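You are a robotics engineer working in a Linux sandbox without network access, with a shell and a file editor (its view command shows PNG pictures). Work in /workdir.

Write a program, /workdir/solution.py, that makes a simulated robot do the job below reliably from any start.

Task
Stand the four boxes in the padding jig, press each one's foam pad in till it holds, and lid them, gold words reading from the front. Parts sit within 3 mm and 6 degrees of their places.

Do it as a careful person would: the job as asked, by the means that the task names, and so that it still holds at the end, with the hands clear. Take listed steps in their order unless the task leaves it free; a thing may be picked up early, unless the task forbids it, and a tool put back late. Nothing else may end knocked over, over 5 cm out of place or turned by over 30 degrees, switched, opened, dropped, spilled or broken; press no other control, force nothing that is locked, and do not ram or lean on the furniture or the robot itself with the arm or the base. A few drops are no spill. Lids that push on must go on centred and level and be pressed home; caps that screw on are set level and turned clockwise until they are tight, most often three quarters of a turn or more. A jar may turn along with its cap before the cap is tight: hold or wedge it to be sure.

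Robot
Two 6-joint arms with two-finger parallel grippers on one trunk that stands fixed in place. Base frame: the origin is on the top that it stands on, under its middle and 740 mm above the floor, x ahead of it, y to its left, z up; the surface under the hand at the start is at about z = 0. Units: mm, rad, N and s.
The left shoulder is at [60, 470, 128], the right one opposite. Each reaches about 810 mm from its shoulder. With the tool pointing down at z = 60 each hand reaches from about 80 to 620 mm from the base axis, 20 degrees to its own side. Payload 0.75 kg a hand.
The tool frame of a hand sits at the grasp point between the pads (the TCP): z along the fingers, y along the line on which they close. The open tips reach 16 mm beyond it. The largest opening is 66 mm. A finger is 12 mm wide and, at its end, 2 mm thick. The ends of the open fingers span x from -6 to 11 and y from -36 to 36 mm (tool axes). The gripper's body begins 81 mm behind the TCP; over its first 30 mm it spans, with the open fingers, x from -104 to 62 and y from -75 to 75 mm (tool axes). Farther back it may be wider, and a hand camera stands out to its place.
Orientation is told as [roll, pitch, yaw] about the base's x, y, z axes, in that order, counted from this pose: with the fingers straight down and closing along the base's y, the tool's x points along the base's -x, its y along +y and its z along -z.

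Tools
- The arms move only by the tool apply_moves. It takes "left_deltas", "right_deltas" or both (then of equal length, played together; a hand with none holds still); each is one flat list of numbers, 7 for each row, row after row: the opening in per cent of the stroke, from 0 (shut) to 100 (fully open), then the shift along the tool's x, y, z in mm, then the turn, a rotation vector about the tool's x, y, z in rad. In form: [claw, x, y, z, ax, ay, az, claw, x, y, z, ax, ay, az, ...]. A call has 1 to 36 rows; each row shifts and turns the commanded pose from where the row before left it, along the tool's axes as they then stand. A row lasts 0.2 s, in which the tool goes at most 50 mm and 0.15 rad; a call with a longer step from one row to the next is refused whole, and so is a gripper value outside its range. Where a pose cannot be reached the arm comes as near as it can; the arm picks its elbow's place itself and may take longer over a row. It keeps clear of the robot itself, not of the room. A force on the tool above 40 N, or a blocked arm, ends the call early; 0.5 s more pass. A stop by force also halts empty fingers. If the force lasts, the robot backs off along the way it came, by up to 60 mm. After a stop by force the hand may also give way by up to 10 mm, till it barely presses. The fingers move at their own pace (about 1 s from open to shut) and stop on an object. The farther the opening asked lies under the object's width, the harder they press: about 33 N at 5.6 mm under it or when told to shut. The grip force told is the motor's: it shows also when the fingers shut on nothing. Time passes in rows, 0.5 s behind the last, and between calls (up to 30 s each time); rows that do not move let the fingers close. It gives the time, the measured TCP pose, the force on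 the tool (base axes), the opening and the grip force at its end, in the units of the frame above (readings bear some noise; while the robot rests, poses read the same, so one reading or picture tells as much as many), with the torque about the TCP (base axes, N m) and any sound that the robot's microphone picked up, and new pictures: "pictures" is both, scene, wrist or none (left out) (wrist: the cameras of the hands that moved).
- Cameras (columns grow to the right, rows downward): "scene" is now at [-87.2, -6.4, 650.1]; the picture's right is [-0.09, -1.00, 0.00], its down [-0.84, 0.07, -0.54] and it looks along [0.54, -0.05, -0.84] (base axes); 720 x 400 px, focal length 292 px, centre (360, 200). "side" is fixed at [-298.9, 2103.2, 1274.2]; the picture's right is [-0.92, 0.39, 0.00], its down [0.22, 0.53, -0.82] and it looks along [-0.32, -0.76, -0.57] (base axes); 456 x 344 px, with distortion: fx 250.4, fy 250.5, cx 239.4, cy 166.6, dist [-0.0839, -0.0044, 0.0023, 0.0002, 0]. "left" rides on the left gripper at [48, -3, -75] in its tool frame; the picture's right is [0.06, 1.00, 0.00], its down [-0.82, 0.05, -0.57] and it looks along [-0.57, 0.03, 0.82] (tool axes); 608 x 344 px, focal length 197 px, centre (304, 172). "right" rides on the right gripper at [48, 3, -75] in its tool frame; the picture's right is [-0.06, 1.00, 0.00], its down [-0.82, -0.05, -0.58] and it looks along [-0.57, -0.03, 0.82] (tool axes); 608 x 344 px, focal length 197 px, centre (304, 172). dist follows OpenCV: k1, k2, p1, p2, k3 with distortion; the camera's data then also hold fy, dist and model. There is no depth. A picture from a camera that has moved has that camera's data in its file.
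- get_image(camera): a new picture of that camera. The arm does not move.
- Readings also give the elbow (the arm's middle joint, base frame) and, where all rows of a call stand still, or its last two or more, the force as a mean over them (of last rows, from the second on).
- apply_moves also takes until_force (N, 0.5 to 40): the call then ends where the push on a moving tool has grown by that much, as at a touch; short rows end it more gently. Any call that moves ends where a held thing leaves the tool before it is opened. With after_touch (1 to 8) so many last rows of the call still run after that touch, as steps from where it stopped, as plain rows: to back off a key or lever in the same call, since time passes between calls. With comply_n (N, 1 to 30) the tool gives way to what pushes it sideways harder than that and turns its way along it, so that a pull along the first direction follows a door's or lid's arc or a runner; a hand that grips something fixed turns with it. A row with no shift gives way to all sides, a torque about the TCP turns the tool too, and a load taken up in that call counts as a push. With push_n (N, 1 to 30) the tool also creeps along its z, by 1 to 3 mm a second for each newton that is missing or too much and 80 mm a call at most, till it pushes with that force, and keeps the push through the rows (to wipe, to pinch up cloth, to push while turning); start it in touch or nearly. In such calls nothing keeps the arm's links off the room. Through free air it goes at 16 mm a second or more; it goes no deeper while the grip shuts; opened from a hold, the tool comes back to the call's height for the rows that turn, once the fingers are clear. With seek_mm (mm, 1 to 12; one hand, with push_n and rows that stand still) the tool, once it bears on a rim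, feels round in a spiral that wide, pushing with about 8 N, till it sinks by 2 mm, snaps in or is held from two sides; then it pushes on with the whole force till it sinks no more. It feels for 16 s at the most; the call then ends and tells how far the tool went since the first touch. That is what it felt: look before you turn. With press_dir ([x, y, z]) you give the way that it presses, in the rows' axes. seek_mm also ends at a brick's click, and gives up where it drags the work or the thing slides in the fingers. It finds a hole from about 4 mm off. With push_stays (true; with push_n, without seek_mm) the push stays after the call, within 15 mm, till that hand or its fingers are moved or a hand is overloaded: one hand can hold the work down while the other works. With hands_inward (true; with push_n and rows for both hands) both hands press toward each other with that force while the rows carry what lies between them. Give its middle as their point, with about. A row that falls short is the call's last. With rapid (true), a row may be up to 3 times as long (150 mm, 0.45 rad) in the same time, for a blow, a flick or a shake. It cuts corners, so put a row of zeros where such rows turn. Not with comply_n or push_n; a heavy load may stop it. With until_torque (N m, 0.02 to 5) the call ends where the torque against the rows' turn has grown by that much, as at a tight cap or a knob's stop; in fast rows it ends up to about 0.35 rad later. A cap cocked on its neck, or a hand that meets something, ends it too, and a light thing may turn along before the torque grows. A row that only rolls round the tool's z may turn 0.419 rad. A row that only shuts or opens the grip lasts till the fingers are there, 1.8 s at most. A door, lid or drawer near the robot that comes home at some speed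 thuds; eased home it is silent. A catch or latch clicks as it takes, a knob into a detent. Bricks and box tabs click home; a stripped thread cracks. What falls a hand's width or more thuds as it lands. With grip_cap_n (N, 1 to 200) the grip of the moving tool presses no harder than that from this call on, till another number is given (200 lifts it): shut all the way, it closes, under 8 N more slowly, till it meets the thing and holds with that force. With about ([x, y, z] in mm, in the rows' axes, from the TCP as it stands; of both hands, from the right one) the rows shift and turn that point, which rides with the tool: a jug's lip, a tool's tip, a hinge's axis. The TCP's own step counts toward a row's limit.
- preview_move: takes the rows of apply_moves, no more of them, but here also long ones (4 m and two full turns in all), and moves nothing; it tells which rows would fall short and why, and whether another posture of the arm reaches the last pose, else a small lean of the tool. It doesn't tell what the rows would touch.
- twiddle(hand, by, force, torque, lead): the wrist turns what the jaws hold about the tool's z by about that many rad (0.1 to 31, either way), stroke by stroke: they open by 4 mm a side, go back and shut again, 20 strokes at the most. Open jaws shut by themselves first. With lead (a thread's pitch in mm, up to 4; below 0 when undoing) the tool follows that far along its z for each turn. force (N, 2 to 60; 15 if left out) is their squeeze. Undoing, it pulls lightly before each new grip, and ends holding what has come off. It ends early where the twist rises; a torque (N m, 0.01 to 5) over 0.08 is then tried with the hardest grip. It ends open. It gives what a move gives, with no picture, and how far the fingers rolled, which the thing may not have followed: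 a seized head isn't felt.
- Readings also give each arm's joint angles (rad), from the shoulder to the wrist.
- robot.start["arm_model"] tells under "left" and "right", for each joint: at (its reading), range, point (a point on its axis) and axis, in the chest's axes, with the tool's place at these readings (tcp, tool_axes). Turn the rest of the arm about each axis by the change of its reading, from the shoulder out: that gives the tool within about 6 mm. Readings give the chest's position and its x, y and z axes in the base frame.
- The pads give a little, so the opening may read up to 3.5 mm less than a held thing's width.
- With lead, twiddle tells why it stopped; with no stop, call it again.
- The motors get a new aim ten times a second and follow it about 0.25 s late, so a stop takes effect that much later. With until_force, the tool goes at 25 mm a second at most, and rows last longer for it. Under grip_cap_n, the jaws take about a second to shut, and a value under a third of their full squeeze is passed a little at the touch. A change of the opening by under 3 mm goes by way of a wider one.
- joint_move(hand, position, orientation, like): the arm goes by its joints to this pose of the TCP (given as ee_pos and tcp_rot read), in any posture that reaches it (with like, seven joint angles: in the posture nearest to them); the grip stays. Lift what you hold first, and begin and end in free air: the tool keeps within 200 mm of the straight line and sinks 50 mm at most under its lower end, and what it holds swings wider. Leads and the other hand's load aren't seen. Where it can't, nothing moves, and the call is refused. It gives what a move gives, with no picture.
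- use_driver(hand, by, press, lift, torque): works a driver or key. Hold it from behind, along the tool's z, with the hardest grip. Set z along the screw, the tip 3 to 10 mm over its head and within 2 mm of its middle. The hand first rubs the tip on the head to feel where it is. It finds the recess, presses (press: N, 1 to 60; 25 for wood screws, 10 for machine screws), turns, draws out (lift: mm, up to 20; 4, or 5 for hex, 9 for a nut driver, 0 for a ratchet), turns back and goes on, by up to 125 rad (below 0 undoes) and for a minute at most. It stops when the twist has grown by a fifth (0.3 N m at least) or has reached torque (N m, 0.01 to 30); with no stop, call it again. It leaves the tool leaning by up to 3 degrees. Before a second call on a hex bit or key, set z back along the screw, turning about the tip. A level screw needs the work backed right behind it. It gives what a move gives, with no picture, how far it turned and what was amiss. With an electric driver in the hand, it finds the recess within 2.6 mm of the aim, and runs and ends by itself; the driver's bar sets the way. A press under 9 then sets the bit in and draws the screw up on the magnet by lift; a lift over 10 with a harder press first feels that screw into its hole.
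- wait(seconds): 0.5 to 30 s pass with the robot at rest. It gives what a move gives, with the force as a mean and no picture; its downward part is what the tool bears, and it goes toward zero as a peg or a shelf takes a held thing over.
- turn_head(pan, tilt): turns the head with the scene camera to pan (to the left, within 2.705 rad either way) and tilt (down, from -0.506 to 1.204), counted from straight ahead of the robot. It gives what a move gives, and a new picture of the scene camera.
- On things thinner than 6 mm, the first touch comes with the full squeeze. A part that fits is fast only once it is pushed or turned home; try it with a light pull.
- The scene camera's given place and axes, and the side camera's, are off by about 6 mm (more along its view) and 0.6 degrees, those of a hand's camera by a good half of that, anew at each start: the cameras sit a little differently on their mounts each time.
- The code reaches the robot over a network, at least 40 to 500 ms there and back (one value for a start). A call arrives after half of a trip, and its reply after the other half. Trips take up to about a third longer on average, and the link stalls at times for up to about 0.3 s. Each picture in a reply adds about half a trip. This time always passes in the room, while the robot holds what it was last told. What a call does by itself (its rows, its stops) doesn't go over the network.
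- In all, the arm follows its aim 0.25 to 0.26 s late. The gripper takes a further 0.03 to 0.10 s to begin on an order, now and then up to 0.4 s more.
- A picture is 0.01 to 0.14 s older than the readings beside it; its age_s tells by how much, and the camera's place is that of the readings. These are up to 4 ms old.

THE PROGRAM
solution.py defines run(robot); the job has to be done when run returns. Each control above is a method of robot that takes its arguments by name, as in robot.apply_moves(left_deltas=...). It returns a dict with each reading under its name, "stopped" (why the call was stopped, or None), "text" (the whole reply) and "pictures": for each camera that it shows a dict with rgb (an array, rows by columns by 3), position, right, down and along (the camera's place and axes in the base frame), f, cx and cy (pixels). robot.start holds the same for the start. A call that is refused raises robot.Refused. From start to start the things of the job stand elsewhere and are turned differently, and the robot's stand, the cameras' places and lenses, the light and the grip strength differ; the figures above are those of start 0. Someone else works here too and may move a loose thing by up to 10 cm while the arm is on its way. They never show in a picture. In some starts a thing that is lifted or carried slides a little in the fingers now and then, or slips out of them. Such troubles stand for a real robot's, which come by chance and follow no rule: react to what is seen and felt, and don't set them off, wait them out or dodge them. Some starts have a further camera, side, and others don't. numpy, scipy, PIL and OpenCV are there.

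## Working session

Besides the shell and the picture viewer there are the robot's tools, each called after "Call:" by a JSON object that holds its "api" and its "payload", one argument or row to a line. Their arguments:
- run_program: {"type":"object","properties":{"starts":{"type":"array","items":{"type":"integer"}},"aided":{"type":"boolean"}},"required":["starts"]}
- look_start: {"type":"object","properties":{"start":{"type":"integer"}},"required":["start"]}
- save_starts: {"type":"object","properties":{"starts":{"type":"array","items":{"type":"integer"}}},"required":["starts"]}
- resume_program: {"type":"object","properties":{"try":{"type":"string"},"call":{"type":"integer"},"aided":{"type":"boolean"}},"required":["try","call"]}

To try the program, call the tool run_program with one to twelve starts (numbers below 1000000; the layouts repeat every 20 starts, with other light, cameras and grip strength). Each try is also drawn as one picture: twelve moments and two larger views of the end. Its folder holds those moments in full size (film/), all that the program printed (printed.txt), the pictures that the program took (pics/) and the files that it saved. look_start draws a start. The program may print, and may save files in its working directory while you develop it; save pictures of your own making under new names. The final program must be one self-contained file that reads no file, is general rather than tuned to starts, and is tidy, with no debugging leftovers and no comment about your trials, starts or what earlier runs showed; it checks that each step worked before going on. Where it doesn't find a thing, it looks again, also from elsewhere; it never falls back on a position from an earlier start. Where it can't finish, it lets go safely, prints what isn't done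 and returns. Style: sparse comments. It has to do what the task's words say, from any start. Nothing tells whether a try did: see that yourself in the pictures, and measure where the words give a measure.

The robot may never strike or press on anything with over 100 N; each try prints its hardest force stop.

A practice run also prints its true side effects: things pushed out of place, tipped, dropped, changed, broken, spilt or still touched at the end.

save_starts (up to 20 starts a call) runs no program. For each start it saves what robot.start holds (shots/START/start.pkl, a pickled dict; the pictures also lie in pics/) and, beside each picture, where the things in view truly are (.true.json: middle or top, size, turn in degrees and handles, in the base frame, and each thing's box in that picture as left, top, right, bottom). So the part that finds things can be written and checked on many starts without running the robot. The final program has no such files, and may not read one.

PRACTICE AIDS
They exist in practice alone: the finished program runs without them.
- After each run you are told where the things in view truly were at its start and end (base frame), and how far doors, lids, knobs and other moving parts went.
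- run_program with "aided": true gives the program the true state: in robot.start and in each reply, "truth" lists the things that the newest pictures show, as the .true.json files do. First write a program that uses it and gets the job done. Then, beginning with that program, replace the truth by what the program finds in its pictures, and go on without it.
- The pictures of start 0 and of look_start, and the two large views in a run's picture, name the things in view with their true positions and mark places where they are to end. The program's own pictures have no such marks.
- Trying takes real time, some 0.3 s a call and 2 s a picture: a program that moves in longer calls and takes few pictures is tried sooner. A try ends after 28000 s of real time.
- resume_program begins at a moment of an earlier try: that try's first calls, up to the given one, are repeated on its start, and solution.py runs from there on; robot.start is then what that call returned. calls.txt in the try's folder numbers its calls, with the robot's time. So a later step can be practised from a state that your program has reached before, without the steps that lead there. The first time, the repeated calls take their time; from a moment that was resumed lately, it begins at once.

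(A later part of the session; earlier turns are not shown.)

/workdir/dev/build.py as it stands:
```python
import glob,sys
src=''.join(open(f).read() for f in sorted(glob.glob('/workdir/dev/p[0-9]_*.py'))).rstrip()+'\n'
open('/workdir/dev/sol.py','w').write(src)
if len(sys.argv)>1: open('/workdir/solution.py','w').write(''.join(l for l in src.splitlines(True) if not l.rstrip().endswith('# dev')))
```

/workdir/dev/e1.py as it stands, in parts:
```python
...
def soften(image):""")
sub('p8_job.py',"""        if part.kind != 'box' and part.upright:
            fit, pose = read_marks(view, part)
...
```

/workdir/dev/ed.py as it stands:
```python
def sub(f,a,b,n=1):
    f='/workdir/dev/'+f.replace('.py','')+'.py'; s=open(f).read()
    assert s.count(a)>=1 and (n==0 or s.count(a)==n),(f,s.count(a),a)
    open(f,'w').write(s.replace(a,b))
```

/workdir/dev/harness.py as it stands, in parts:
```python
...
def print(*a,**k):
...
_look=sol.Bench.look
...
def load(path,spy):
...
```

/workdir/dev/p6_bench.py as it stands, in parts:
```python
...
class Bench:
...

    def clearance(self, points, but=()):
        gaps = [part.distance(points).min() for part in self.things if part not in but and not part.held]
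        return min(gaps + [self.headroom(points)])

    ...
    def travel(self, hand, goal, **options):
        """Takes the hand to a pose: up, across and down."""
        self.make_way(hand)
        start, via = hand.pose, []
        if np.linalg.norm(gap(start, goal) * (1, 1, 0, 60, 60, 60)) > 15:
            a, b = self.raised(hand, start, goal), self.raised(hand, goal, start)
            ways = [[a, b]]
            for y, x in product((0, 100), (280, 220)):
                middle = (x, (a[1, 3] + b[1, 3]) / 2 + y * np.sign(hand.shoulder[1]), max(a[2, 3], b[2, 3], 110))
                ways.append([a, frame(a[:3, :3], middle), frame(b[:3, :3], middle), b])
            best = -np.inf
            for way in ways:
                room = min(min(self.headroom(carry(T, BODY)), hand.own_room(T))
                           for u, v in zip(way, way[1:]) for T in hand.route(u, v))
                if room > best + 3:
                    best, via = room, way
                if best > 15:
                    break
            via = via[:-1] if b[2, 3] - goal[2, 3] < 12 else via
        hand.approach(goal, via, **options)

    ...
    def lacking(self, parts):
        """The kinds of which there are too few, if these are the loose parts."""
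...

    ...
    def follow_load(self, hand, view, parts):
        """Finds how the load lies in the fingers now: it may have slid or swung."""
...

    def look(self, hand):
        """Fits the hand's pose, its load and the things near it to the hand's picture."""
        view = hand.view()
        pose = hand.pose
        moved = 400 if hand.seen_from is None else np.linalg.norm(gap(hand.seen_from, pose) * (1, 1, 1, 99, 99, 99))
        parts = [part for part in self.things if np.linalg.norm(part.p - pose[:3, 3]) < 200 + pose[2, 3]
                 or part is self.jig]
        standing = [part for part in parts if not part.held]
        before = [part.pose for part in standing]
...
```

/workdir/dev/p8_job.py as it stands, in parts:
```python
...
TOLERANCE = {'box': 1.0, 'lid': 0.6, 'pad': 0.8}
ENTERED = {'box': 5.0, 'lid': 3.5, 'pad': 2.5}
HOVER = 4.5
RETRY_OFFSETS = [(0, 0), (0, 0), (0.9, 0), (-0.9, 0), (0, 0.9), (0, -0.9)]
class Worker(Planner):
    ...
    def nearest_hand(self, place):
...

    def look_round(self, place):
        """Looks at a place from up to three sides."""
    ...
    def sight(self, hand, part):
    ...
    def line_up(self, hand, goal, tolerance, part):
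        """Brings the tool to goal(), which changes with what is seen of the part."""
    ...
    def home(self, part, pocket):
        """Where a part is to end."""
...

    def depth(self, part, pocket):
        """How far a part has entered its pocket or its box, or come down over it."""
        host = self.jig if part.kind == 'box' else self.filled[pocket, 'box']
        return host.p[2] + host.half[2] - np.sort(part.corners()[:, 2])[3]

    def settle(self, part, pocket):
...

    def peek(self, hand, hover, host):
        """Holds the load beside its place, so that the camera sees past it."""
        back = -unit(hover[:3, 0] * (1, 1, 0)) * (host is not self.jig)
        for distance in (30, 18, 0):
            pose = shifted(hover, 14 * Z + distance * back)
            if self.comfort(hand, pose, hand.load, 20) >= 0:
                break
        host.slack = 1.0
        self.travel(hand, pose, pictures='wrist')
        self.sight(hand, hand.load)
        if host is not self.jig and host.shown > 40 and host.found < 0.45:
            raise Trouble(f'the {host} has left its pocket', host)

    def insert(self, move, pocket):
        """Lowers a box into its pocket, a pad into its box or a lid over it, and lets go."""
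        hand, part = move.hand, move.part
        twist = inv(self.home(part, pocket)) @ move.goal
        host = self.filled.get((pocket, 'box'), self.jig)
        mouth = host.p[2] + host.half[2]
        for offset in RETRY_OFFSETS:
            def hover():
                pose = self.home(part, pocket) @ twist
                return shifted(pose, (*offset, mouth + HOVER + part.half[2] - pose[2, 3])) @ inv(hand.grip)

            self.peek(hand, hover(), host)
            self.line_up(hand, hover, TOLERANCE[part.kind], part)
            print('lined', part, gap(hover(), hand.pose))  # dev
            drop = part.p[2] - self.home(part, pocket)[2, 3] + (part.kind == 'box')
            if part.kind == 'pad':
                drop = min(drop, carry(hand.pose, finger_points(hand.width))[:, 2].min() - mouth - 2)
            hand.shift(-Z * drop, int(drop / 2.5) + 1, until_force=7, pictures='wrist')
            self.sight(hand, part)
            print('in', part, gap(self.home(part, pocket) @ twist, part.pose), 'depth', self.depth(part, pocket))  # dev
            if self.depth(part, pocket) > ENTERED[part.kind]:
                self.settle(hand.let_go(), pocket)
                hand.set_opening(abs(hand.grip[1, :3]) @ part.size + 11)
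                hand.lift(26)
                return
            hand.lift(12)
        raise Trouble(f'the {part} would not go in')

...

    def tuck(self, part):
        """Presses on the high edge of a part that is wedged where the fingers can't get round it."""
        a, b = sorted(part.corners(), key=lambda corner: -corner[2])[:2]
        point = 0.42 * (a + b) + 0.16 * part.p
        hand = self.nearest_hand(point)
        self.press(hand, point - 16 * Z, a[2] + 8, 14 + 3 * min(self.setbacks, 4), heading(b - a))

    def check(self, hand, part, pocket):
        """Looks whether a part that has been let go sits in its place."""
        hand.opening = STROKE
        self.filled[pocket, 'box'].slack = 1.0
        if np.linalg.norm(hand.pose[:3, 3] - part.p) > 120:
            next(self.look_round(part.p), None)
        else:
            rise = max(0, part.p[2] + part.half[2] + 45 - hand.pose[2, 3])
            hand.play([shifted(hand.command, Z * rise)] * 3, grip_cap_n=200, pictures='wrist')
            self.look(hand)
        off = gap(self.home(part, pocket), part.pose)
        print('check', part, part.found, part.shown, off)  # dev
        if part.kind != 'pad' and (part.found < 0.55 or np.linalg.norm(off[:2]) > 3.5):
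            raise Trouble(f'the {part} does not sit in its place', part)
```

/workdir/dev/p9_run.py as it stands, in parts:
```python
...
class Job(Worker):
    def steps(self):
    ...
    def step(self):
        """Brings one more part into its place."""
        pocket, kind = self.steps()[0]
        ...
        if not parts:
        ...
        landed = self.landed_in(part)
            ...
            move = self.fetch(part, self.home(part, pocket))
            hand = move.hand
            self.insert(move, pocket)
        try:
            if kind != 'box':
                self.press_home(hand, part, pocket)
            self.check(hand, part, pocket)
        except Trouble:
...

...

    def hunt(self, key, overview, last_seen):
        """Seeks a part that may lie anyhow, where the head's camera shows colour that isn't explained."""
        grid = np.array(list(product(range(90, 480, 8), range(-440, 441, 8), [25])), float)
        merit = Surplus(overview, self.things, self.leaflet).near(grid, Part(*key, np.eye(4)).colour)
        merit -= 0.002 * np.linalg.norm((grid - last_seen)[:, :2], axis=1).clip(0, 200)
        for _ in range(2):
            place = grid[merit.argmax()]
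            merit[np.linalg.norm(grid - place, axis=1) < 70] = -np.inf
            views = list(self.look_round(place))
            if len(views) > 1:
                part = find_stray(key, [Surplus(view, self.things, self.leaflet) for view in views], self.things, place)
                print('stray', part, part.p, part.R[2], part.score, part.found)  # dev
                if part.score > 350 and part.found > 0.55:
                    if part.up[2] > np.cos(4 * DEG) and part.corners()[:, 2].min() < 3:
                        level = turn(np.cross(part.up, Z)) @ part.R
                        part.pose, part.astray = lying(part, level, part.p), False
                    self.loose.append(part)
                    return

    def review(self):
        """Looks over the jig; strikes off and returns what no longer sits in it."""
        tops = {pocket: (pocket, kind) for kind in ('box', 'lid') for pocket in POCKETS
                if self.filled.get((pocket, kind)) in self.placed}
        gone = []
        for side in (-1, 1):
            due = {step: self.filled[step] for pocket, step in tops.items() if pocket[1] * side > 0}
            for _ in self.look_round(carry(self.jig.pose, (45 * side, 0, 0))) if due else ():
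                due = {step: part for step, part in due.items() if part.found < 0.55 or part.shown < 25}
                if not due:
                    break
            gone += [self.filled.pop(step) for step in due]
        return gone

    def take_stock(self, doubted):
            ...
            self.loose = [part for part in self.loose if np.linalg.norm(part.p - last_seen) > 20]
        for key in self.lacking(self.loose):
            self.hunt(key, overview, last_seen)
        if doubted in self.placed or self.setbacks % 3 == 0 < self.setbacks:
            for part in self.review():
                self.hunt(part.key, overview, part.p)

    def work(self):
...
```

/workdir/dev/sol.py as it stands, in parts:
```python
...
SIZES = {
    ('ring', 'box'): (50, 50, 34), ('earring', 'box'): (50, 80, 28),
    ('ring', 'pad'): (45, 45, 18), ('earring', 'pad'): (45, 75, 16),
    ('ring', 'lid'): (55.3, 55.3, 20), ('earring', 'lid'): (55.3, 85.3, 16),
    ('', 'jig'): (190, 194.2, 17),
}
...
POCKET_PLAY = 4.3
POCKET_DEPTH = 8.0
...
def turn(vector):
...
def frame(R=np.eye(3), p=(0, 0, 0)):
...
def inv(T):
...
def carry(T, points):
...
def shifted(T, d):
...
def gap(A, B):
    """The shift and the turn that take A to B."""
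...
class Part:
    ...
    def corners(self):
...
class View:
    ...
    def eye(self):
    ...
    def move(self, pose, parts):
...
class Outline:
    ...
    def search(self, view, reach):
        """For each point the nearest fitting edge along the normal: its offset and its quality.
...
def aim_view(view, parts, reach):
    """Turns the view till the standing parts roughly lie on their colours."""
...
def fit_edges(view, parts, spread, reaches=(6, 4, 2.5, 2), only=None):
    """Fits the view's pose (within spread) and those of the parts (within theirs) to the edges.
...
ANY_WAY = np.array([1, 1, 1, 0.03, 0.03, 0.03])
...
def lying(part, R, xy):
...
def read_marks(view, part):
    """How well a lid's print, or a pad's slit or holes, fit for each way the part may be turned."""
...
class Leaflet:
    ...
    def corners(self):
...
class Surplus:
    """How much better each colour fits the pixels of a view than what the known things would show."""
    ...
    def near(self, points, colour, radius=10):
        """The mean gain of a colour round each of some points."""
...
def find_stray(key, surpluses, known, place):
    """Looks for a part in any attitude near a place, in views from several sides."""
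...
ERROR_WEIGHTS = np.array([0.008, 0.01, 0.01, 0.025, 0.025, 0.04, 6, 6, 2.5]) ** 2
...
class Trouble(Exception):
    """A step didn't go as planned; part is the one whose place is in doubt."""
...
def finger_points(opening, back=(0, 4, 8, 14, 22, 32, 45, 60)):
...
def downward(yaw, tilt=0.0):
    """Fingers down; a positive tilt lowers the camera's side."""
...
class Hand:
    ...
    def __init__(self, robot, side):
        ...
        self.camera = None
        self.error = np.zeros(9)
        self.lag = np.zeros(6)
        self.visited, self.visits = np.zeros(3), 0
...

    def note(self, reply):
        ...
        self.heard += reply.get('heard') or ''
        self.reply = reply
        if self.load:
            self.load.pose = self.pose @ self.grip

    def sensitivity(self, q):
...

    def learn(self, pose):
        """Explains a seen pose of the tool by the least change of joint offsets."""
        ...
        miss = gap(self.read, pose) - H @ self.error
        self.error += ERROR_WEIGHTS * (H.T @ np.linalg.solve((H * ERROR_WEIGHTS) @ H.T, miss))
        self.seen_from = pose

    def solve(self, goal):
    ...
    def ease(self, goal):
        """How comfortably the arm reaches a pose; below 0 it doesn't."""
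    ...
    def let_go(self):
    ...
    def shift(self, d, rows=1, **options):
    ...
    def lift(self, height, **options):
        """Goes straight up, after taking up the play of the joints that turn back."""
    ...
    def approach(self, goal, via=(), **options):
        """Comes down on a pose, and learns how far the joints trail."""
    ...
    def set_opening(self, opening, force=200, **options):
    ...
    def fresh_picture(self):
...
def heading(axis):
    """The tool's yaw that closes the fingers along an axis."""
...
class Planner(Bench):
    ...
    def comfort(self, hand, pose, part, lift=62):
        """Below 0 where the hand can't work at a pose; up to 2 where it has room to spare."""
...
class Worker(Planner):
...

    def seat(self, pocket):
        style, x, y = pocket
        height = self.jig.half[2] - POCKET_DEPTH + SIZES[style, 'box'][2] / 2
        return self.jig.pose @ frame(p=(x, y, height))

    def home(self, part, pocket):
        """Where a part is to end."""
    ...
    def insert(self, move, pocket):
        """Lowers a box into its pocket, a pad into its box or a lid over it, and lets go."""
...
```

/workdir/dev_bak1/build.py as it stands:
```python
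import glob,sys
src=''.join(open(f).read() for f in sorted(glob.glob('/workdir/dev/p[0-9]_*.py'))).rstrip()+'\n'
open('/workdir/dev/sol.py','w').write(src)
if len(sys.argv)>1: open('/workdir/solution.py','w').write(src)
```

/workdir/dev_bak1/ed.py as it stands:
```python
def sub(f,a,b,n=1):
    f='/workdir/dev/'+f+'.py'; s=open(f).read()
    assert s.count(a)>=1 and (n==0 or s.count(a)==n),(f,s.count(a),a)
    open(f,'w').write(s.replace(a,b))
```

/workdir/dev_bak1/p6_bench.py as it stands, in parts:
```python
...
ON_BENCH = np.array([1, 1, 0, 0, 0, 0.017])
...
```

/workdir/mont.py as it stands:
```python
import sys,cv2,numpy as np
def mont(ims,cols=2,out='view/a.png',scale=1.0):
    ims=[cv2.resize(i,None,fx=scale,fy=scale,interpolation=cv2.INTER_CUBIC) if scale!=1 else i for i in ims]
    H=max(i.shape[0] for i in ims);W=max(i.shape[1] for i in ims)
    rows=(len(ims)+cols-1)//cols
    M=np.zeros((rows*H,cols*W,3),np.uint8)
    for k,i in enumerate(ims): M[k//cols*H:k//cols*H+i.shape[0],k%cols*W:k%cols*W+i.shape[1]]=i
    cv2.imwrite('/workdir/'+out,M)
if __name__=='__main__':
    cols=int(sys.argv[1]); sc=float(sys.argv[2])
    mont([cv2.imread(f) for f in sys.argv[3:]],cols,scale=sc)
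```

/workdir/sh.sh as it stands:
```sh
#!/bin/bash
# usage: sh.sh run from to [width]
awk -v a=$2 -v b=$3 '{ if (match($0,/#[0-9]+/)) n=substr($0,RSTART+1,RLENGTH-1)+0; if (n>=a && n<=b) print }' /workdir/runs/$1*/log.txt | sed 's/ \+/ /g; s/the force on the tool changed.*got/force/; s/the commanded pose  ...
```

View /workdir/view/a.png

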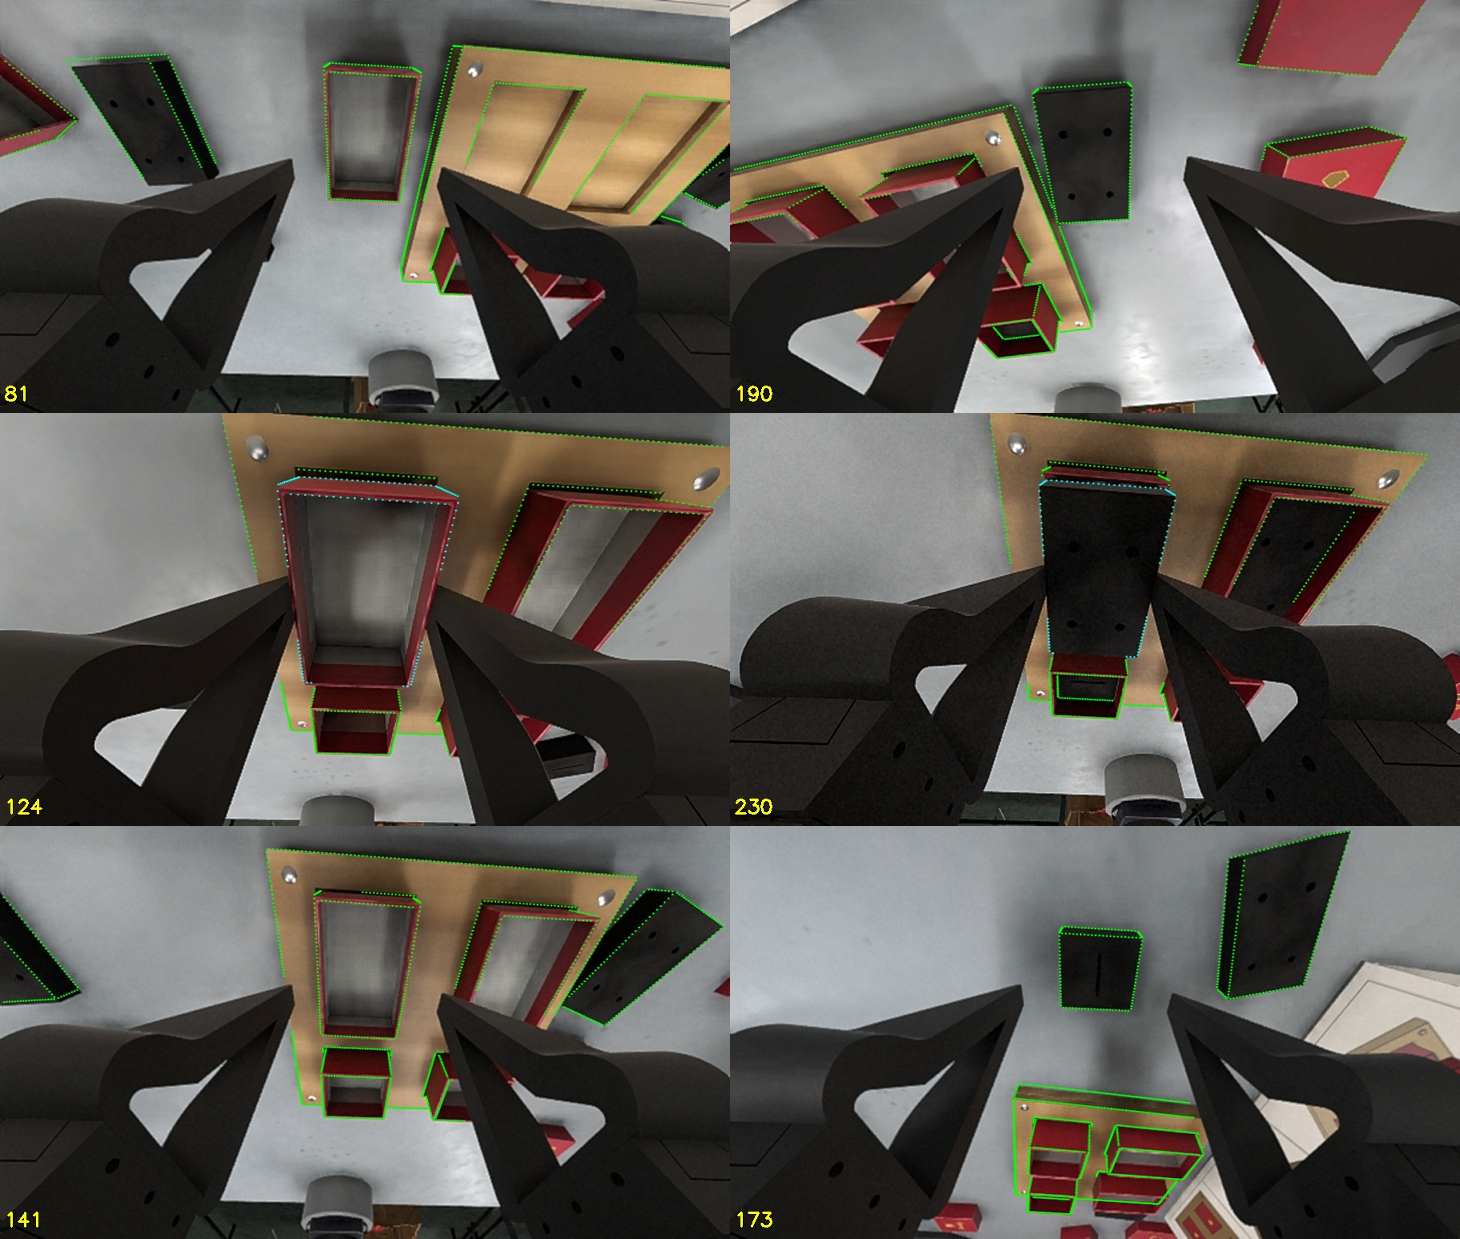

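```bash
cd /workdir/dev && cp p6_bench.py /tmp/p6_old.py && python3 - <<'EOF'
from ed import sub
s=open('p6_bench.py').read()
i=s.index('    def look(self, hand):')
new='''    def register(self, hand, parts, moved):
        """Fits the hand's picture to the standing parts; tells what share of the jig and its contents it shows."""
        view = hand.view()
        for part in self.things:
            part.shown = part.found = 0.0
            freedom = 0.5 * ANY_WAY if part.astray else ON_BENCH * (part is not self.jig)
            part.basis, part.spread = np.eye(3), part.slack * freedom
        if moved > 60:
            aim_view(view, parts, 40 if moved > 900 else 24)
        spread = np.clip(moved / 40, 1, 8) * np.array([1, 1, 1, 0.006, 0.006, 0.006])
        standing = [part for part in parts if not part.held]
        fit_edges(view, parts, spread, (10, 6, 4, 2.5, 2) if moved > 60 else (5, 3, 2, 2), standing)
        for (pocket, _), part in self.filled.items():
            part.found *= abs(part.p - self.seat(pocket)[:3, 3])[:2].max() < POCKET_PLAY
        shown, found = np.array([(part.shown, part.found) for part in [self.jig] + self.placed]).T
        return view, (shown @ found + 0.7 * 30) / (shown.sum() + 30)

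    def look(self, hand):
        """Fits the hand's pose, its load and the things near it to the hand's picture."""
        hand.fresh_picture()
        pose, error = hand.pose, hand.error
        moved = 999 if hand.seen_from is None else np.linalg.norm(gap(hand.seen_from, pose) * (1, 1, 1, 99, 99, 99))
        parts = [part for part in self.things if np.linalg.norm(part.p - pose[:3, 3]) < 200 + pose[2, 3]
                 or part is self.jig]
        before = {part: part.pose for part in parts if not part.held}

        def attempt(start, moved):
            hand.set_error(start)
            for part, old in before.items():
                part.pose = old
            return self.register(hand, parts, moved)

        view, share = attempt(error, moved)
        if share < 0.55:
            first = share
            view, share = attempt(hand.trusted, 999)
            print(f'  second look {first:.2f} {share:.2f}')  # dev
            if share < max(first + 0.15, 0.55):
                view, share = attempt(error, moved)
        sure = share > 0.35 and sum(part.shown * part.found for part in before if part.found > 0.4) > 25
        if hand.load:
            self.follow_load(hand, view, parts)
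        if sure:
            hand.learn(view.pose @ inv(hand.camera))
        if share > 0.8:
            hand.trusted = hand.error
        hand.set_error(hand.error)
        for part, old in before.items():
            if not sure or part.found < 0.6 or part.shown < 25:
                part.pose = old
            elif part.shown > 50:
                part.slack = 0.4
        return view if sure else None


'''
open('p6_bench.py','w').write(s[:i]+new)
# seat moves to Bench
sub('p8_job','''    def seat(self, pocket):
        style, x, y = pocket
        height = self.jig.half[2] - POCKET_DEPTH + SIZES[style, 'box'][2] / 2
        return self.jig.pose @ frame(p=(x, y, height))

''','')
sub('p6_bench','''    def clearance(self, points, but=()):''','''    def seat(self, pocket):
        style, x, y = pocket
        height = self.jig.half[2] - POCKET_DEPTH + SIZES[style, 'box'][2] / 2
        return self.jig.pose @ frame(p=(x, y, height))

    def clearance(self, points, but=()):''')
sub('p6_bench','''        if share > 0.8:
            hand.trusted = hand.error
        hand.set_error(hand.error)
''','''        else:
            hand.set_error(error)
        if share > 0.8:
            hand.trusted = hand.error
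''')
sub('p5_hand','''        self.error = np.zeros(9)
''','''        self.error = self.trusted = np.zeros(9)
''')
sub('p5_hand','''        self.error += ERROR_WEIGHTS * (H.T @ np.linalg.solve((H * ERROR_WEIGHTS) @ H.T, miss))
        self.seen_from = pose
''','''        self.set_error(self.error + ERROR_WEIGHTS * (H.T @ np.linalg.solve((H * ERROR_WEIGHTS) @ H.T, miss)))
        self.seen_from = pose
''')
sub('p5_hand','''    def learn(self, pose):''','''    def set_error(self, error):
        self.error = error
        if self.load:
            self.load.pose = self.pose @ self.grip

    def learn(self, pose):''')
sub('p5_hand','''        self.reply = reply
        if self.load:
            self.load.pose = self.pose @ self.grip
''','''        self.reply = reply
        self.set_error(self.error)
''')
sub('p6_bench',"moved = 999 if hand.seen_from is None else np.linalg.norm(gap(hand.seen_from, pose) * (1, 1, 1, 99, 99, 99))",
"moved = np.inf if hand.seen_from is None else np.linalg.norm(gap(hand.seen_from, pose) * (1, 1, 1, 99, 99, 99))")
sub('p6_bench',"aim_view(view, parts, 40 if moved > 900 else 24)","aim_view(view, parts, 40 if moved == np.inf else 24)")
sub('p6_bench',"attempt(hand.trusted, 999)","attempt(hand.trusted, np.inf)")
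EOF
cat > t29.py <<'EOF'
# replay all looks with the second attempt
import sys,re,glob,os
sys.path.insert(0,'/workdir/dev')
import harness
from harness import *
import builtins
from multiprocessing import Pool
cv2.setNumThreads(1)
def one(d):
    out=[]; trusted=[np.zeros(9)]*2; notes=[]
    sol.print=lambda *a:notes.append(' '.join(map(str,a)))
    for l in open(d+'/log.txt'):
        m=re.match(r'\s*look#(\d+) (\w) (UNSURE)?',l)
        if not m: continue
        job=load(f'{d}/look{int(m[1]):03d}.pkl',None); k=int(m[2]=='r'); hand=job.hands[k]
        if hand.picture is None: continue
        hand.trusted=trusted[k]; notes.clear(); p0=hand.pose
        v=harness._look(job,hand); trusted[k]=hand.trusted
        old=np.array([float(x) for x in re.search(r'at \[([^\]]*)\]',l)[1].split()])
        if notes or (v is None)!=bool(m[3]):
            out.append(f'{d[-11:]} {m[1]} {" ".join(notes)} {"UNSURE" if v is None else ""} was {m[3]} diff {np.linalg.norm(hand.pose[:3,3]-old):.1f}')
    return out
if __name__=='__main__':
    ds=sorted(sum([glob.glob(f'/workdir/runs/{p}*') for p in sys.argv[1:]],[]))
    for o in Pool(os.cpu_count()).map(one,ds):
        for l in o: builtins.print(l)
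EOF
cd .. && nproc && python3 dev/build.py && time OMP_NUM_THREADS=1 OPENBLAS_NUM_THREADS=1 python3 dev/t29.py 030 031 > /tmp/t29.txt; wc -l /tmp/t29.txt; sed 's/ \+/ /g; s/second look//; s/was None//; s/03._start//' /tmp/t29.txt | paste - - - | head -70
```

```text
2
61 /tmp/t29.txt
34 62  0.55 0.87  diff 2.6	34 259  0.22 0.37 UNSURE  diff 6.5	35 77  0.53 0.53  diff 0.0
35 80  0.47 0.46  diff 0.0	36 81  0.47 0.47  diff 0.0	36 83  0.49 0.54  diff 0.0
36 86  0.54 0.58  diff 0.0	48 91 UNSURE  diff 3.7	48 101  0.29 0.29 UNSURE  diff 4.0
48 106  0.52 0.50  diff 0.0	37 281  0.54 0.54  diff 0.0	37 286  0.53 0.66  diff 0.0
38 41  0.53 0.53  diff 0.0	38 43  0.53 0.56  diff 0.0	38 46  0.53 0.78  diff 2.2
38 54  0.42 0.65  diff 0.7	38 57  0.33 0.33 UNSURE  diff 0.8	38 233  0.15 0.88  diff 1.2
38 236  0.48 0.65  diff 2.4	38 248  0.41 0.84  diff 12.0	38 249  0.40 0.84  diff 12.3
38 257  0.29 0.83  diff 12.1	38 259  0.31 0.86  diff 11.9	38 260  0.30 0.79  diff 12.2
38 265  0.30 0.83  diff 11.9	38 266  0.29 0.87  diff 11.7	38 270  0.29 0.86  diff 11.6
38 271  0.28 0.85  diff 11.9	38 276  0.31 0.86  diff 12.2	38 277  0.30 0.81  diff 12.3
38 281  0.29 0.85  diff 12.7	38 282  0.28 0.82  diff 12.4	40 70  0.54 0.58  diff 0.0
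40 212  0.50 0.53  diff 0.0	42 75  0.52 0.51  diff 0.0	42 122  0.47 0.51  diff 0.0
43 87  0.35 0.34  diff 0.0	43 90  0.36 0.36  diff 0.0	43 199  0.53 0.73  diff 1.7
44 70  0.54 0.54  diff 0.0	44 73  0.45 0.45  diff 0.0	44 83  0.54 0.54  diff 0.0
44 86  0.40 0.40  diff 0.0	44 134  0.53 0.94  diff 2.8	44 246  0.51 0.51  diff 0.0
47 169  0.47 0.55  diff 0.0	47 172  0.49 0.64  diff 0.0	47 233  0.53 0.53  diff 0.0
49 72  0.51 0.54  diff 0.0	49 75  0.45 0.45  diff 0.0	49 277  0.49 0.49  diff 0.0
55 51  0.53 0.53  diff 0.0	55 54  0.54 0.52  diff 0.0	55 57  0.52 0.52  diff 0.0
55 129  0.52 0.78  diff 4.1	55 132  0.47 0.31  diff 0.0	55 134  0.50 0.79  diff 3.0
55 288  0.43 0.66  diff 0.6	55 363  0.49 0.49  diff 0.0	55 366  0.53 0.53  diff 0.0
55 369  0.45 0.46  diff 0.0		
real	3m41.547s
user	6m44.142s
sys	0m2.636s
```

```bash
cd /workdir && python3 mont.py 2 0.8 runs/030_start34/look259.jpg runs/030_start48/look091.jpg runs/030_start48/look101.jpg runs/031_start38/look057.jpg; for a in "030_start34 259" "030_start48 91" "030_start48 101" "031_start38 57"; do set -- $a; grep "look#$2 " runs/$1/log.txt | sed 's/ \+/ /g' | cut -c1-200; done
```

```text
 look#259 r at [ 152.76 -256.37 79.92] d [3.49 5.32 1.34] [ 0.83 -2.18 -1.93] | jig:0.00/56 rlid:0.91/104 ebox:0.04/22 epad:0.00/9
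 look#91 l at [236. 297.4 63.93] d [0.2 0.14 3.66] [ 3.16 -0.46 -0.33] | rpad:1.00/25 ebox*:0.91/79 | grip [ 1.73 -0.33 28.48] [-0.04 -2.67 -0.08]
 look#101 l at [221.46 331.48 83.93] d [ 1.8 -3.54 -0.66] [-1.1 0.47 -0.47] | jig:0.00/42 ebox:0.91/148 rpad:1.00/66 epad:1.00/25
 look#57 l at [212.79 243.8 56.98] d [ 0.16 -0.06 -0.8 ] [-0.09 0.11 -0.13] | jig:0.00/34 ebox:0.97/95 ebox:0.99/48 rbox*:0.81/96 epad:1.00/19 | grip [ 0.22 0.19 15.03] [-0.01 -0.33 -0.03]
```

View /workdir/view/a.png

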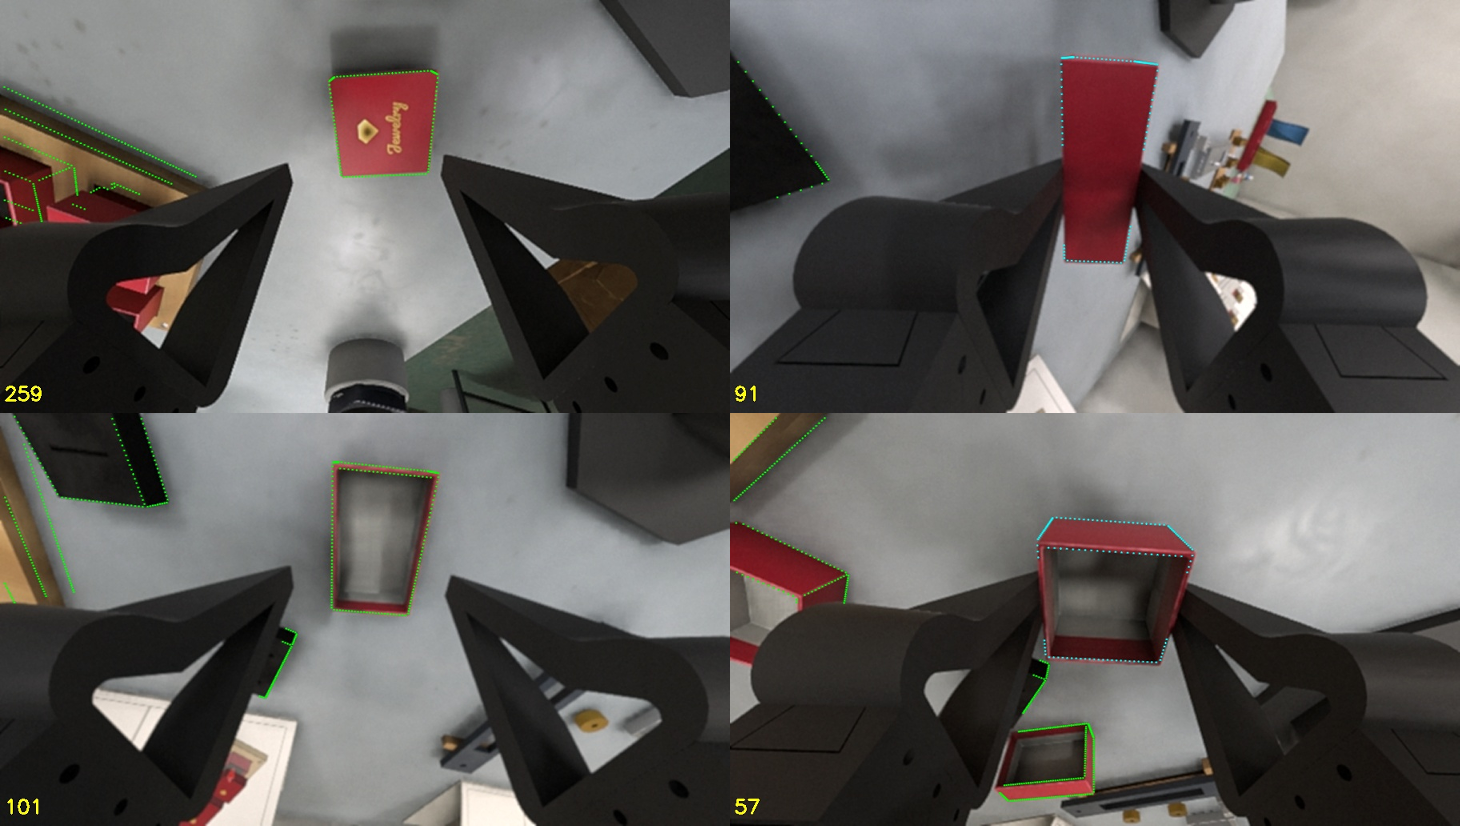

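```bash
cd /workdir/dev && python3 - <<'EOF'
from ed import sub
sub('p6_bench',"""        sure = share > 0.35 and sum(part.shown * part.found for part in before if part.found > 0.4) > 25
""","""        over_jig = self.jig.distance([pose[:3, 3] * (1, 1, 0)])[0] < 0
        sure = share > 0.4 * over_jig and sum(part.shown * part.found for part in before if part.found > 0.4) > 25
""")
# via points must be in reach
sub('p6_bench',"""                if room > best + 3:
""","""                if room > best + 3 and all(hand.ease(pose) >= 0 for pose in way[1:-1]):
""")
sub('p8_job',"""        self.sight(hand, hand.load)
        if host is not self.jig and host.shown > 40 and host.found < 0.45:
            raise Trouble(f'the {host} has left its pocket', host)
""","""        self.sight(hand, hand.load)
        if host is not self.jig and host.shown > 40 and host.found < 0.6:
            host.pose, host.slack = self.seat(pocket), 2.0
            self.sight(hand, hand.load)
            if host.found < 0.5:
                raise Trouble(f'the {host} has left its pocket', host)
""")
sub('p8_job',"""    def peek(self, hand, hover, host):
        \"\"\"Holds the load beside its place, so that the camera sees past it.\"\"\"
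""","""    def peek(self, hand, hover, pocket):
        \"\"\"Holds the load beside its place, so that the camera sees past it.\"\"\"
        host = self.host(pocket)
""")
sub('p8_job',"""    def depth(self, part, pocket):
        \"\"\"How far a part has entered its pocket or its box, or come down over it.\"\"\"
        host = self.jig if part.kind == 'box' else self.filled[pocket, 'box']
        return host.p[2] + host.half[2] - np.sort(part.corners()[:, 2])[3]
""","""    def host(self, pocket):
        return self.filled.get((pocket, 'box'), self.jig)

    def rim(self, pocket):
        return self.host(pocket).p[2] + self.host(pocket).half[2]

    def depth(self, part, pocket):
        \"\"\"How far a part has entered its pocket or its box, or come down over it.\"\"\"
        return self.rim(pocket) - np.sort(part.corners()[:, 2])[3]
""")
s=open('p8_job.py').read()
i=s.index('    def insert(self'); j=s.index('    def tuck(self')
s=s[:i]+'''    def lower(self, hand, pocket):
        """Lowers the load gently into its place. Tells whether it has entered."""
        part = hand.load
        for margin in (2, 0):
            drop = part.p[2] - self.home(part, pocket)[2, 3] + (part.kind == 'box')
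            if part.kind == 'pad':
                drop = min(drop, carry(hand.pose, finger_points(hand.width))[:, 2].min() - self.rim(pocket) - margin)
            drop = max(drop, 1.0)
            hand.shift(-Z * drop, int(drop / 2.5) + 1, until_force=7, pictures='wrist')
            part.slack = 2.0
            self.sight(hand, part)
            print('in', part, gap(self.home(part, pocket), part.pose)[:3], 'depth', self.depth(part, pocket))  # dev
            if part.kind != 'pad' or not 0.8 < self.depth(part, pocket) < ENTERED['pad']:
                break
        return self.depth(part, pocket) > ENTERED[part.kind]

    def insert(self, move, pocket):
        """Puts a box into its pocket, a pad into its box or a lid over it, and lets go."""
        hand, part = move.hand, move.part
        twist = inv(self.home(part, pocket)) @ move.goal
        for offset in RETRY_OFFSETS:
            def hover():
                pose = self.home(part, pocket) @ twist
                return shifted(pose, (*offset, self.rim(pocket) + HOVER + part.half[2] - pose[2, 3])) @ inv(hand.grip)

            self.peek(hand, hover(), pocket)
            self.line_up(hand, hover, TOLERANCE[part.kind], part)
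            print('lined', part, gap(hover(), hand.pose))  # dev
            if self.lower(hand, pocket):
                self.settle(hand.let_go(), pocket)
                hand.set_opening(abs(hand.grip[1, :3]) @ part.size + 11)
                hand.lift(26)
                return
            hand.lift(12)
        raise Trouble(f'the {part} would not go in')

    def press(self, hand, point, height, force, yaw):
        """Presses the shut fingertips from a height toward a point; tells how far above it they stop."""
        poses = [frame(downward(yaw + a * np.pi / 2, tilt * DEG), (*point[:2], height)) @ frame(p=(-4, 0, -TIP))
                 for tilt in (0, 14, -14) for a in (0, 2, 1, -1)]
        pose = next((pose for pose in poses if self.comfort(hand, pose, None, 25) >= 0), poses[0])
        if np.linalg.norm(hand.seen_from[:3, 3] - pose[:3, 3]) > 70:
            self.travel(hand, shifted(pose, 14 * Z), pictures='wrist')
            self.look(hand)
        self.travel(hand, shifted(pose, 12 * Z))
        hand.set_opening(0, 10)
        hand.approach(pose)
        drop = hand.pose[2, 3] - pose[2, 3] + height - point[2] + force / 1.4
        hand.shift(-Z * drop, int(drop / 3.5), until_force=force)
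        proud = carry(hand.pose, (4, 0, TIP))[2] - point[2]
        hand.lift(height - point[2] + 12)
        return proud

    def press_home(self, hand, part, pocket):
        """Presses a pad till it snaps in, or a lid till it is down."""
        height = self.rim(pocket) + (9 if part.kind == 'pad' else 16)
        proud = np.inf
        for force, along in ((11, 0), (16, 1), (16, -1), (22, 0)):
            point = carry(part.pose, (0, along * (part.half[1] - 14), part.half[2]))
            proud = min(proud, self.press(hand, point, height, force, heading(hand.pose[:3, 1])))
            print('pressed', part, proud, hand.heard)  # dev
            if proud < 3.5 and (part.kind == 'lid' or 'snap' in hand.heard):
                return
        # The hand gives way a little after each press, so it may read high on a part that is home.
        if proud > (9 if 'snap' in hand.heard else 6):
            raise Trouble(f'the {part} does not go home', part)

'''+s[j:]
open('p8_job.py','w').write(s)
sub('p8_job',"(part.found < 0.55 or np.linalg.norm(off[:2]) > 3.5)","(part.found < 0.72 or np.linalg.norm(off[:2]) > 3.5)")
sub('p9_run',"if part.found < 0.55 or part.shown < 25}","if part.found < 0.7 or part.shown < 25}")
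sub('p9_run',"""            hand = move.hand
            self.insert(move, pocket)
""","""            self.insert(move, pocket)
            hand = move.hand
            if kind != 'box' and np.linalg.norm(part.p[:2] - hand.shoulder[:2]) > 565:
                hand = self.nearest_hand(part.p)
""")
s=open('p9_run.py').read()
i=s.index('    def hunt(self'); j=s.index('    def review(self')
s=s[:i]+'''    def hunt(self, key, overview, last_seen):
        """Seeks a part that may lie anyhow, where the head's camera shows colour that isn't explained."""
        grid = np.array(list(product(range(90, 480, 8), range(-440, 441, 8), [25])), float)
        merit = Surplus(overview, self.things, self.leaflet).near(grid, Part(*key, np.eye(4)).colour)
        distance = np.linalg.norm((grid - last_seen)[:, :2], axis=1)
        merit += 0.1 * (distance < 8) - 0.002 * distance.clip(0, 200)
        searches = 0
        for _ in range(6):
            place = grid[merit.argmax()]
            merit[np.linalg.norm(grid - place, axis=1) < 70] = -np.inf
            views = list(self.look_round(place)) if searches < 2 else []
            if len(views) > 1:
                searches += 1
                part = find_stray(key, [Surplus(view, self.things, self.leaflet) for view in views], self.things, place)
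                print('stray', part, part.p, part.R[2], part.score, part.found)  # dev
                if part.score > 350 and part.found > 0.55:
                    if part.up[2] > np.cos(4 * DEG) and part.corners()[:, 2].min() < 3:
                        level = turn(np.cross(part.up, Z)) @ part.R
                        part.pose, part.astray = lying(part, level, part.p), False
                    return part
        return self.sunken_pad(key[0]) if key[1] == 'pad' else None

    def sunken_pad(self, style):
        """A pad that lies deep in a box which should be empty."""
        for pocket, kind in self.steps():
            if (pocket[0], kind) == (style, 'pad') and (pocket, 'box') in self.filled:
                pad = Part(style, kind, np.eye(4))
                pad.pose, pad.astray = self.home(pad, pocket), True
                if max([read_marks(view, pad)[0] for view in self.look_round(pad.p)], default=0) > 0.35:
                    return pad
        return None

'''+s[j:]
open('p9_run.py','w').write(s)
sub('p9_run',"""        for key in self.lacking(self.loose):
            self.hunt(key, overview, last_seen)
        if doubted in self.placed or self.setbacks % 3 == 0 < self.setbacks:
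            for part in self.review():
                self.hunt(part.key, overview, part.p)
""","""        for key in self.lacking(self.loose):
            self.loose += filter(None, [self.hunt(key, overview, last_seen)])
        if doubted in self.placed or self.setbacks % 3 == 0 < self.setbacks:
            for part in self.review():
                self.loose += filter(None, [self.hunt(part.key, overview, part.p)])
""")
EOF
cd ..; ./sh.sh 031_start40 255 353 200 | grep -v "^ lift" | grep -E "look|marks" | cut -c1-170 | head -40
```

```text
 look#255 l at [266.88 76.03 83.6 ] d [ 0.31 -0.01 -0.09] [ 0.03 -0.03 0.16] | jig:1.00/83 epad:1.00/12 rbox:0.91/66 rbox:0.95/99 ebox:0.85/23 ebox:0.94/86 rpad:1.00/23 r
 look#258 r at [ 354.36 -123. 71.65] d [-2.31 -1.19 0.61] [ 0.27 0.08 -0.38] | jig:0.80/120 elid:1.00/88 elid:1.00/41 rlid:0.99/55 epad:0.76/88 rbox:0.88/12 ebox:0.88/67 
marks earring pad 0.12
 look#259 r at [ 345.72 -121.97 71.54] d [-0.43 0.17 -0.58] [-0.37 0.32 -0.13] | jig:0.88/145 elid:1.00/100 elid:0.91/32 rlid:1.00/29 epad:1.00/111 ebox:0.66/70 ebox:0.93
 look#261 r at [ 346.06 -122.47 38.82] d [-0.33 -0.32 -0.78] [-0.03 -0.14 0.08] | jig:0.76/110 elid:1.00/69 epad:1.00/118 ebox:0.83/60
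 look#264 r at [ 345.04 -121.84 40.27] d [-0.05 0.09 -0.34] [ 0.13 -0.02 0.13] | jig:0.76/92 elid:1.00/77 epad*:1.00/89 ebox:0.85/62 | grip [ 3.93 -0.06 14.9 ] [ -0.02 -2
 look#266 r at [ 242.93 -191.64 62.79] d [-4.66 -1.9 -1.28] [-0.09 0.39 -0.18] | jig:0.99/62 elid:0.99/66 epad*:1.00/88 ebox:0.75/16 | grip [ 3.96 -0.07 15.02] [ -0.01 -2
 look#271 r at [ 262.21 -192.29 134.14] d [ 4.75 -0.95 1.24] [ 0.15 -0.58 -0.45] | jig:1.00/76 elid:1.00/113 rlid:0.82/18 epad:0.97/54 rbox:0.88/39 rbox:0.89/40 ebox:0.86
 look#272 r at [ 264.63 -190.99 132.89] d [0.91 1.07 0.72] [ 0.06 -0.03 -0.3 ] | jig:1.00/66 elid:1.00/84 rlid:1.00/74 rlid:0.49/75 epad:1.00/55 rbox:1.00/35 rbox:1.00/29
 look#275 r at [ 262.24 -191.34 98.33] d [-0.03 -0.15 -1.03] [-0.04 0.09 0.02] | jig:1.00/61 elid:1.00/94 rlid:1.00/60 rlid:0.62/68 epad:1.00/60 rbox:1.00/45 rpad:0.69/12
 look#278 r at [ 261.97 -189.6 94.61] d [ 0.37 0.01 -1.25] [-0.03 -0.06 -0.01] | jig:1.00/62 elid:1.00/80 rlid:1.00/60 rlid:0.73/68 epad*:1.00/40 rbox:0.98/46 rpad:0.75/1
 look#279 r at [ 253. -192.35 37.23] d [ 0.18 -2.72 -0.67] [-0.4 -0.78 -2.08] | jig:1.00/48 elid:0.69/40 epad*:0.85/14 | grip [ 3.28 0. 10.11] [ 90.96 -90.9 -52.15]
 look#283 r at [ 265.46 -193.93 78.87] d [5.16 0.76 4.32] [ 0.94 -2.11 1.39] | jig:1.00/36 elid:1.00/74 epad:1.00/89 rbox:0.62/26 rpad:1.00/11
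marks earring pad 0.03
 look#284 r at [ 244.91 -190.36 72.61] d [ 0.22 -1.65 -0.25] [-0.97 0.25 -0.1 ] | jig:0.89/50 elid:1.00/35 rlid:1.00/43 elid:1.00/50 rlid:0.46/39 epad:1.00/110 rbox:0.98/
 look#286 r at [ 244.59 -188.93 40.19] d [-0.35 -0.57 -0.67] [-0.02 0.15 0.12] | jig:1.00/49 rlid:1.00/24 elid:1.00/14 rlid:0.58/39 epad:1.00/118
 look#289 r at [ 244.11 -189.15 40.83] d [-0.21 -0.23 -0.63] [-0.03 -0.05 0.11] | jig:1.00/52 elid:1.00/14 rlid:0.18/10 epad*:1.00/89 | grip [ 5.08 -0.07 14.43] [ -0. -29
 look#290 r at [ 249.02 -191.43 62.26] d [-1.54 -1.46 -2.32] [-0.15 0.61 0.25] | jig:1.00/62 elid:0.90/68 epad*:0.92/89 ebox:0.77/16 | grip [ 5.11 -0.08 14.53] [ -0. -29.
 look#294 r at [ 262.97 -191.94 135.43] d [ 4.4 -1.41 2.35] [ 0.14 -0.24 -0.34] | jig:1.00/76 elid:1.00/113 rlid:0.92/18 epad:0.98/54 rbox:0.88/38 rbox:0.85/40 ebox:0.92/
 look#295 r at [ 266.34 -189.82 132.16] d [-0.22 1.63 -0.28] [-0.07 -0.08 -0.4 ] | jig:1.00/67 elid:1.00/84 rlid:1.00/65 rlid:0.45/76 epad:1.00/55 rbox:1.00/37 rbox:1.00/
 look#297 r at [ 266.12 -192.19 98.04] d [-0.04 -0.33 -0.17] [0.01 0. 0.02] | jig:1.00/62 elid:1.00/101 rlid:1.00/57 rlid:0.63/66 epad:1.00/60 rbox:1.00/46 rpad:0.80/14
 look#300 r at [ 265.55 -190.08 92.86] d [ 0.29 0.28 -2.21] [ 0. -0.17 -0.08] | jig:1.00/65 elid:1.00/81 rlid:1.00/58 rlid:0.70/66 epad*:1.00/38 rbox:1.00/47 rpad:0.77/17
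 look#301 r at [ 257.92 -191.87 37.04] d [ 2.6 -2.1 0.41] [-0.36 -0.6 -0.84] | jig:1.00/48 elid:0.78/42 epad*:0.92/38 | grip [3.4 0.03 8.38] [-90.75 -90.71 52.35]
 look#305 r at [ 260.8 -192.39 77.07] d [0.66 1.19 3.23] [ 0.27 -0.48 0.75] | jig:0.93/55 rlid:1.00/34 rlid:1.00/29 epad:0.76/86 rbox:0.84/42 rpad:0.75/12
marks earring pad -0.01
 look#306 r at [ 270.54 -193.1 71.79] d [ 0.77 -0.09 -0.19] [ 0.31 -0.29 -0.41] | jig:1.00/61 elid:1.00/82 rlid:1.00/48 rlid:0.74/56 epad:1.00/111 rbox:1.00/36
 look#308 r at [ 270.79 -192.17 38.65] d [-0.28 -0.39 -0.59] [ 0.05 0.05 -0.06] | jig:1.00/43 elid:1.00/69 rlid:1.00/20 rlid:0.15/34 epad:0.61/118
 look#311 r at [ 268.89 -191.69 41.01] d [ 0.34 -0.03 -0.26] [ 0.1 -0.07 0.02] | jig:0.66/47 elid:1.00/55 rlid:1.00/33 rlid:0.20/41 epad*:1.00/89 | grip [ 5.56 -0.08 15.2
 look#312 r at [ 246.86 -188.21 66.09] d [-3.15 0.8 -0.76] [-0.65 -0.17 0.28] | jig:0.99/59 elid:0.93/68 epad*:1.00/89 ebox:0.69/21 | grip [ 5.5 -0.06 15.51] [ -0. -29.95
 look#316 r at [ 261.3 -189.06 135.82] d [ 3.84 -0.87 2.34] [ 0.13 -0.05 -0.18] | jig:1.00/76 elid:1.00/114 rlid:0.81/18 epad:0.98/53 rbox:0.82/39 rbox:0.88/40 ebox:0.93/
 look#317 r at [ 265.94 -188.57 131.57] d [ 0.07 1.4 -0.02] [-0.3 -0.09 -0.32] | jig:1.00/68 elid:1.00/58 rlid:1.00/74 rlid:0.56/76 epad:1.00/55 rbox:1.00/37 rbox:1.00/31
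 look#319 r at [ 264.72 -188.75 97.32] d [-0.14 -0.58 -0.52] [-0.06 0.02 -0.11] | jig:1.00/64 elid:1.00/69 rlid:1.00/60 rlid:0.54/64 epad:1.00/60 rbox:0.98/48 rpad:0.80/1
 look#322 r at [ 263.76 -185.96 93.39] d [ 0.3 0.58 -1.87] [-0.03 -0.16 -0.12] | jig:1.00/66 elid:1.00/50 rlid:1.00/61 rlid:0.64/65 epad*:0.97/38 rbox:0.95/49 rpad:0.78/1
 look#323 r at [ 256.97 -188.76 36.01] d [ 2.62 -2.46 -0.42] [-0.35 -0.32 -0.95] | jig:1.00/49 elid:0.77/41 epad*:0.97/38 | grip [2.6 0.08 8.13] [ 0.01 -29.29 0.04]
 look#327 r at [ 260.7 -190.33 76.32] d [-0.38 0.25 2.94] [ 0.49 -0.91 0.91] | jig:1.00/34 elid:1.00/74 epad:1.00/88 rbox:0.81/16 rpad:1.00/11
marks earring pad 0.03
 look#328 r at [ 267.37 -190.22 73.98] d [1.23 0.06 0.73] [-0.09 0.1 -0.3 ] | jig:1.00/61 elid:1.00/80 rlid:1.00/53 rlid:0.54/60 epad:1.00/109 rbox:1.00/36
 look#330 r at [ 264.95 -191.48 38.45] d [-0.58 -0.26 -0.62] [0.03 0.07 0.01] | jig:0.88/41 elid:1.00/64 rlid:1.00/34 rlid:0.19/42 epad:1.00/118
 look#333 r at [ 265.11 -190.62 40.42] d [ 0.38 0.57 -0.56] [-0.02 -0.11 -0.1 ] | jig:1.00/44 elid:1.00/52 rlid:1.00/38 rlid:0.25/44 epad*:1.00/89 | grip [ 3.51 -0.08 14.
 look#334 r at [ 247.59 -189.33 62.86] d [-3.3 -0.59 -1.02] [-0.67 0.04 0.23] | jig:0.99/62 elid:0.88/67 epad*:1.00/89 ebox:0.73/17 | grip [ 3.44 -0.06 14.55] [-23.54 -23
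```

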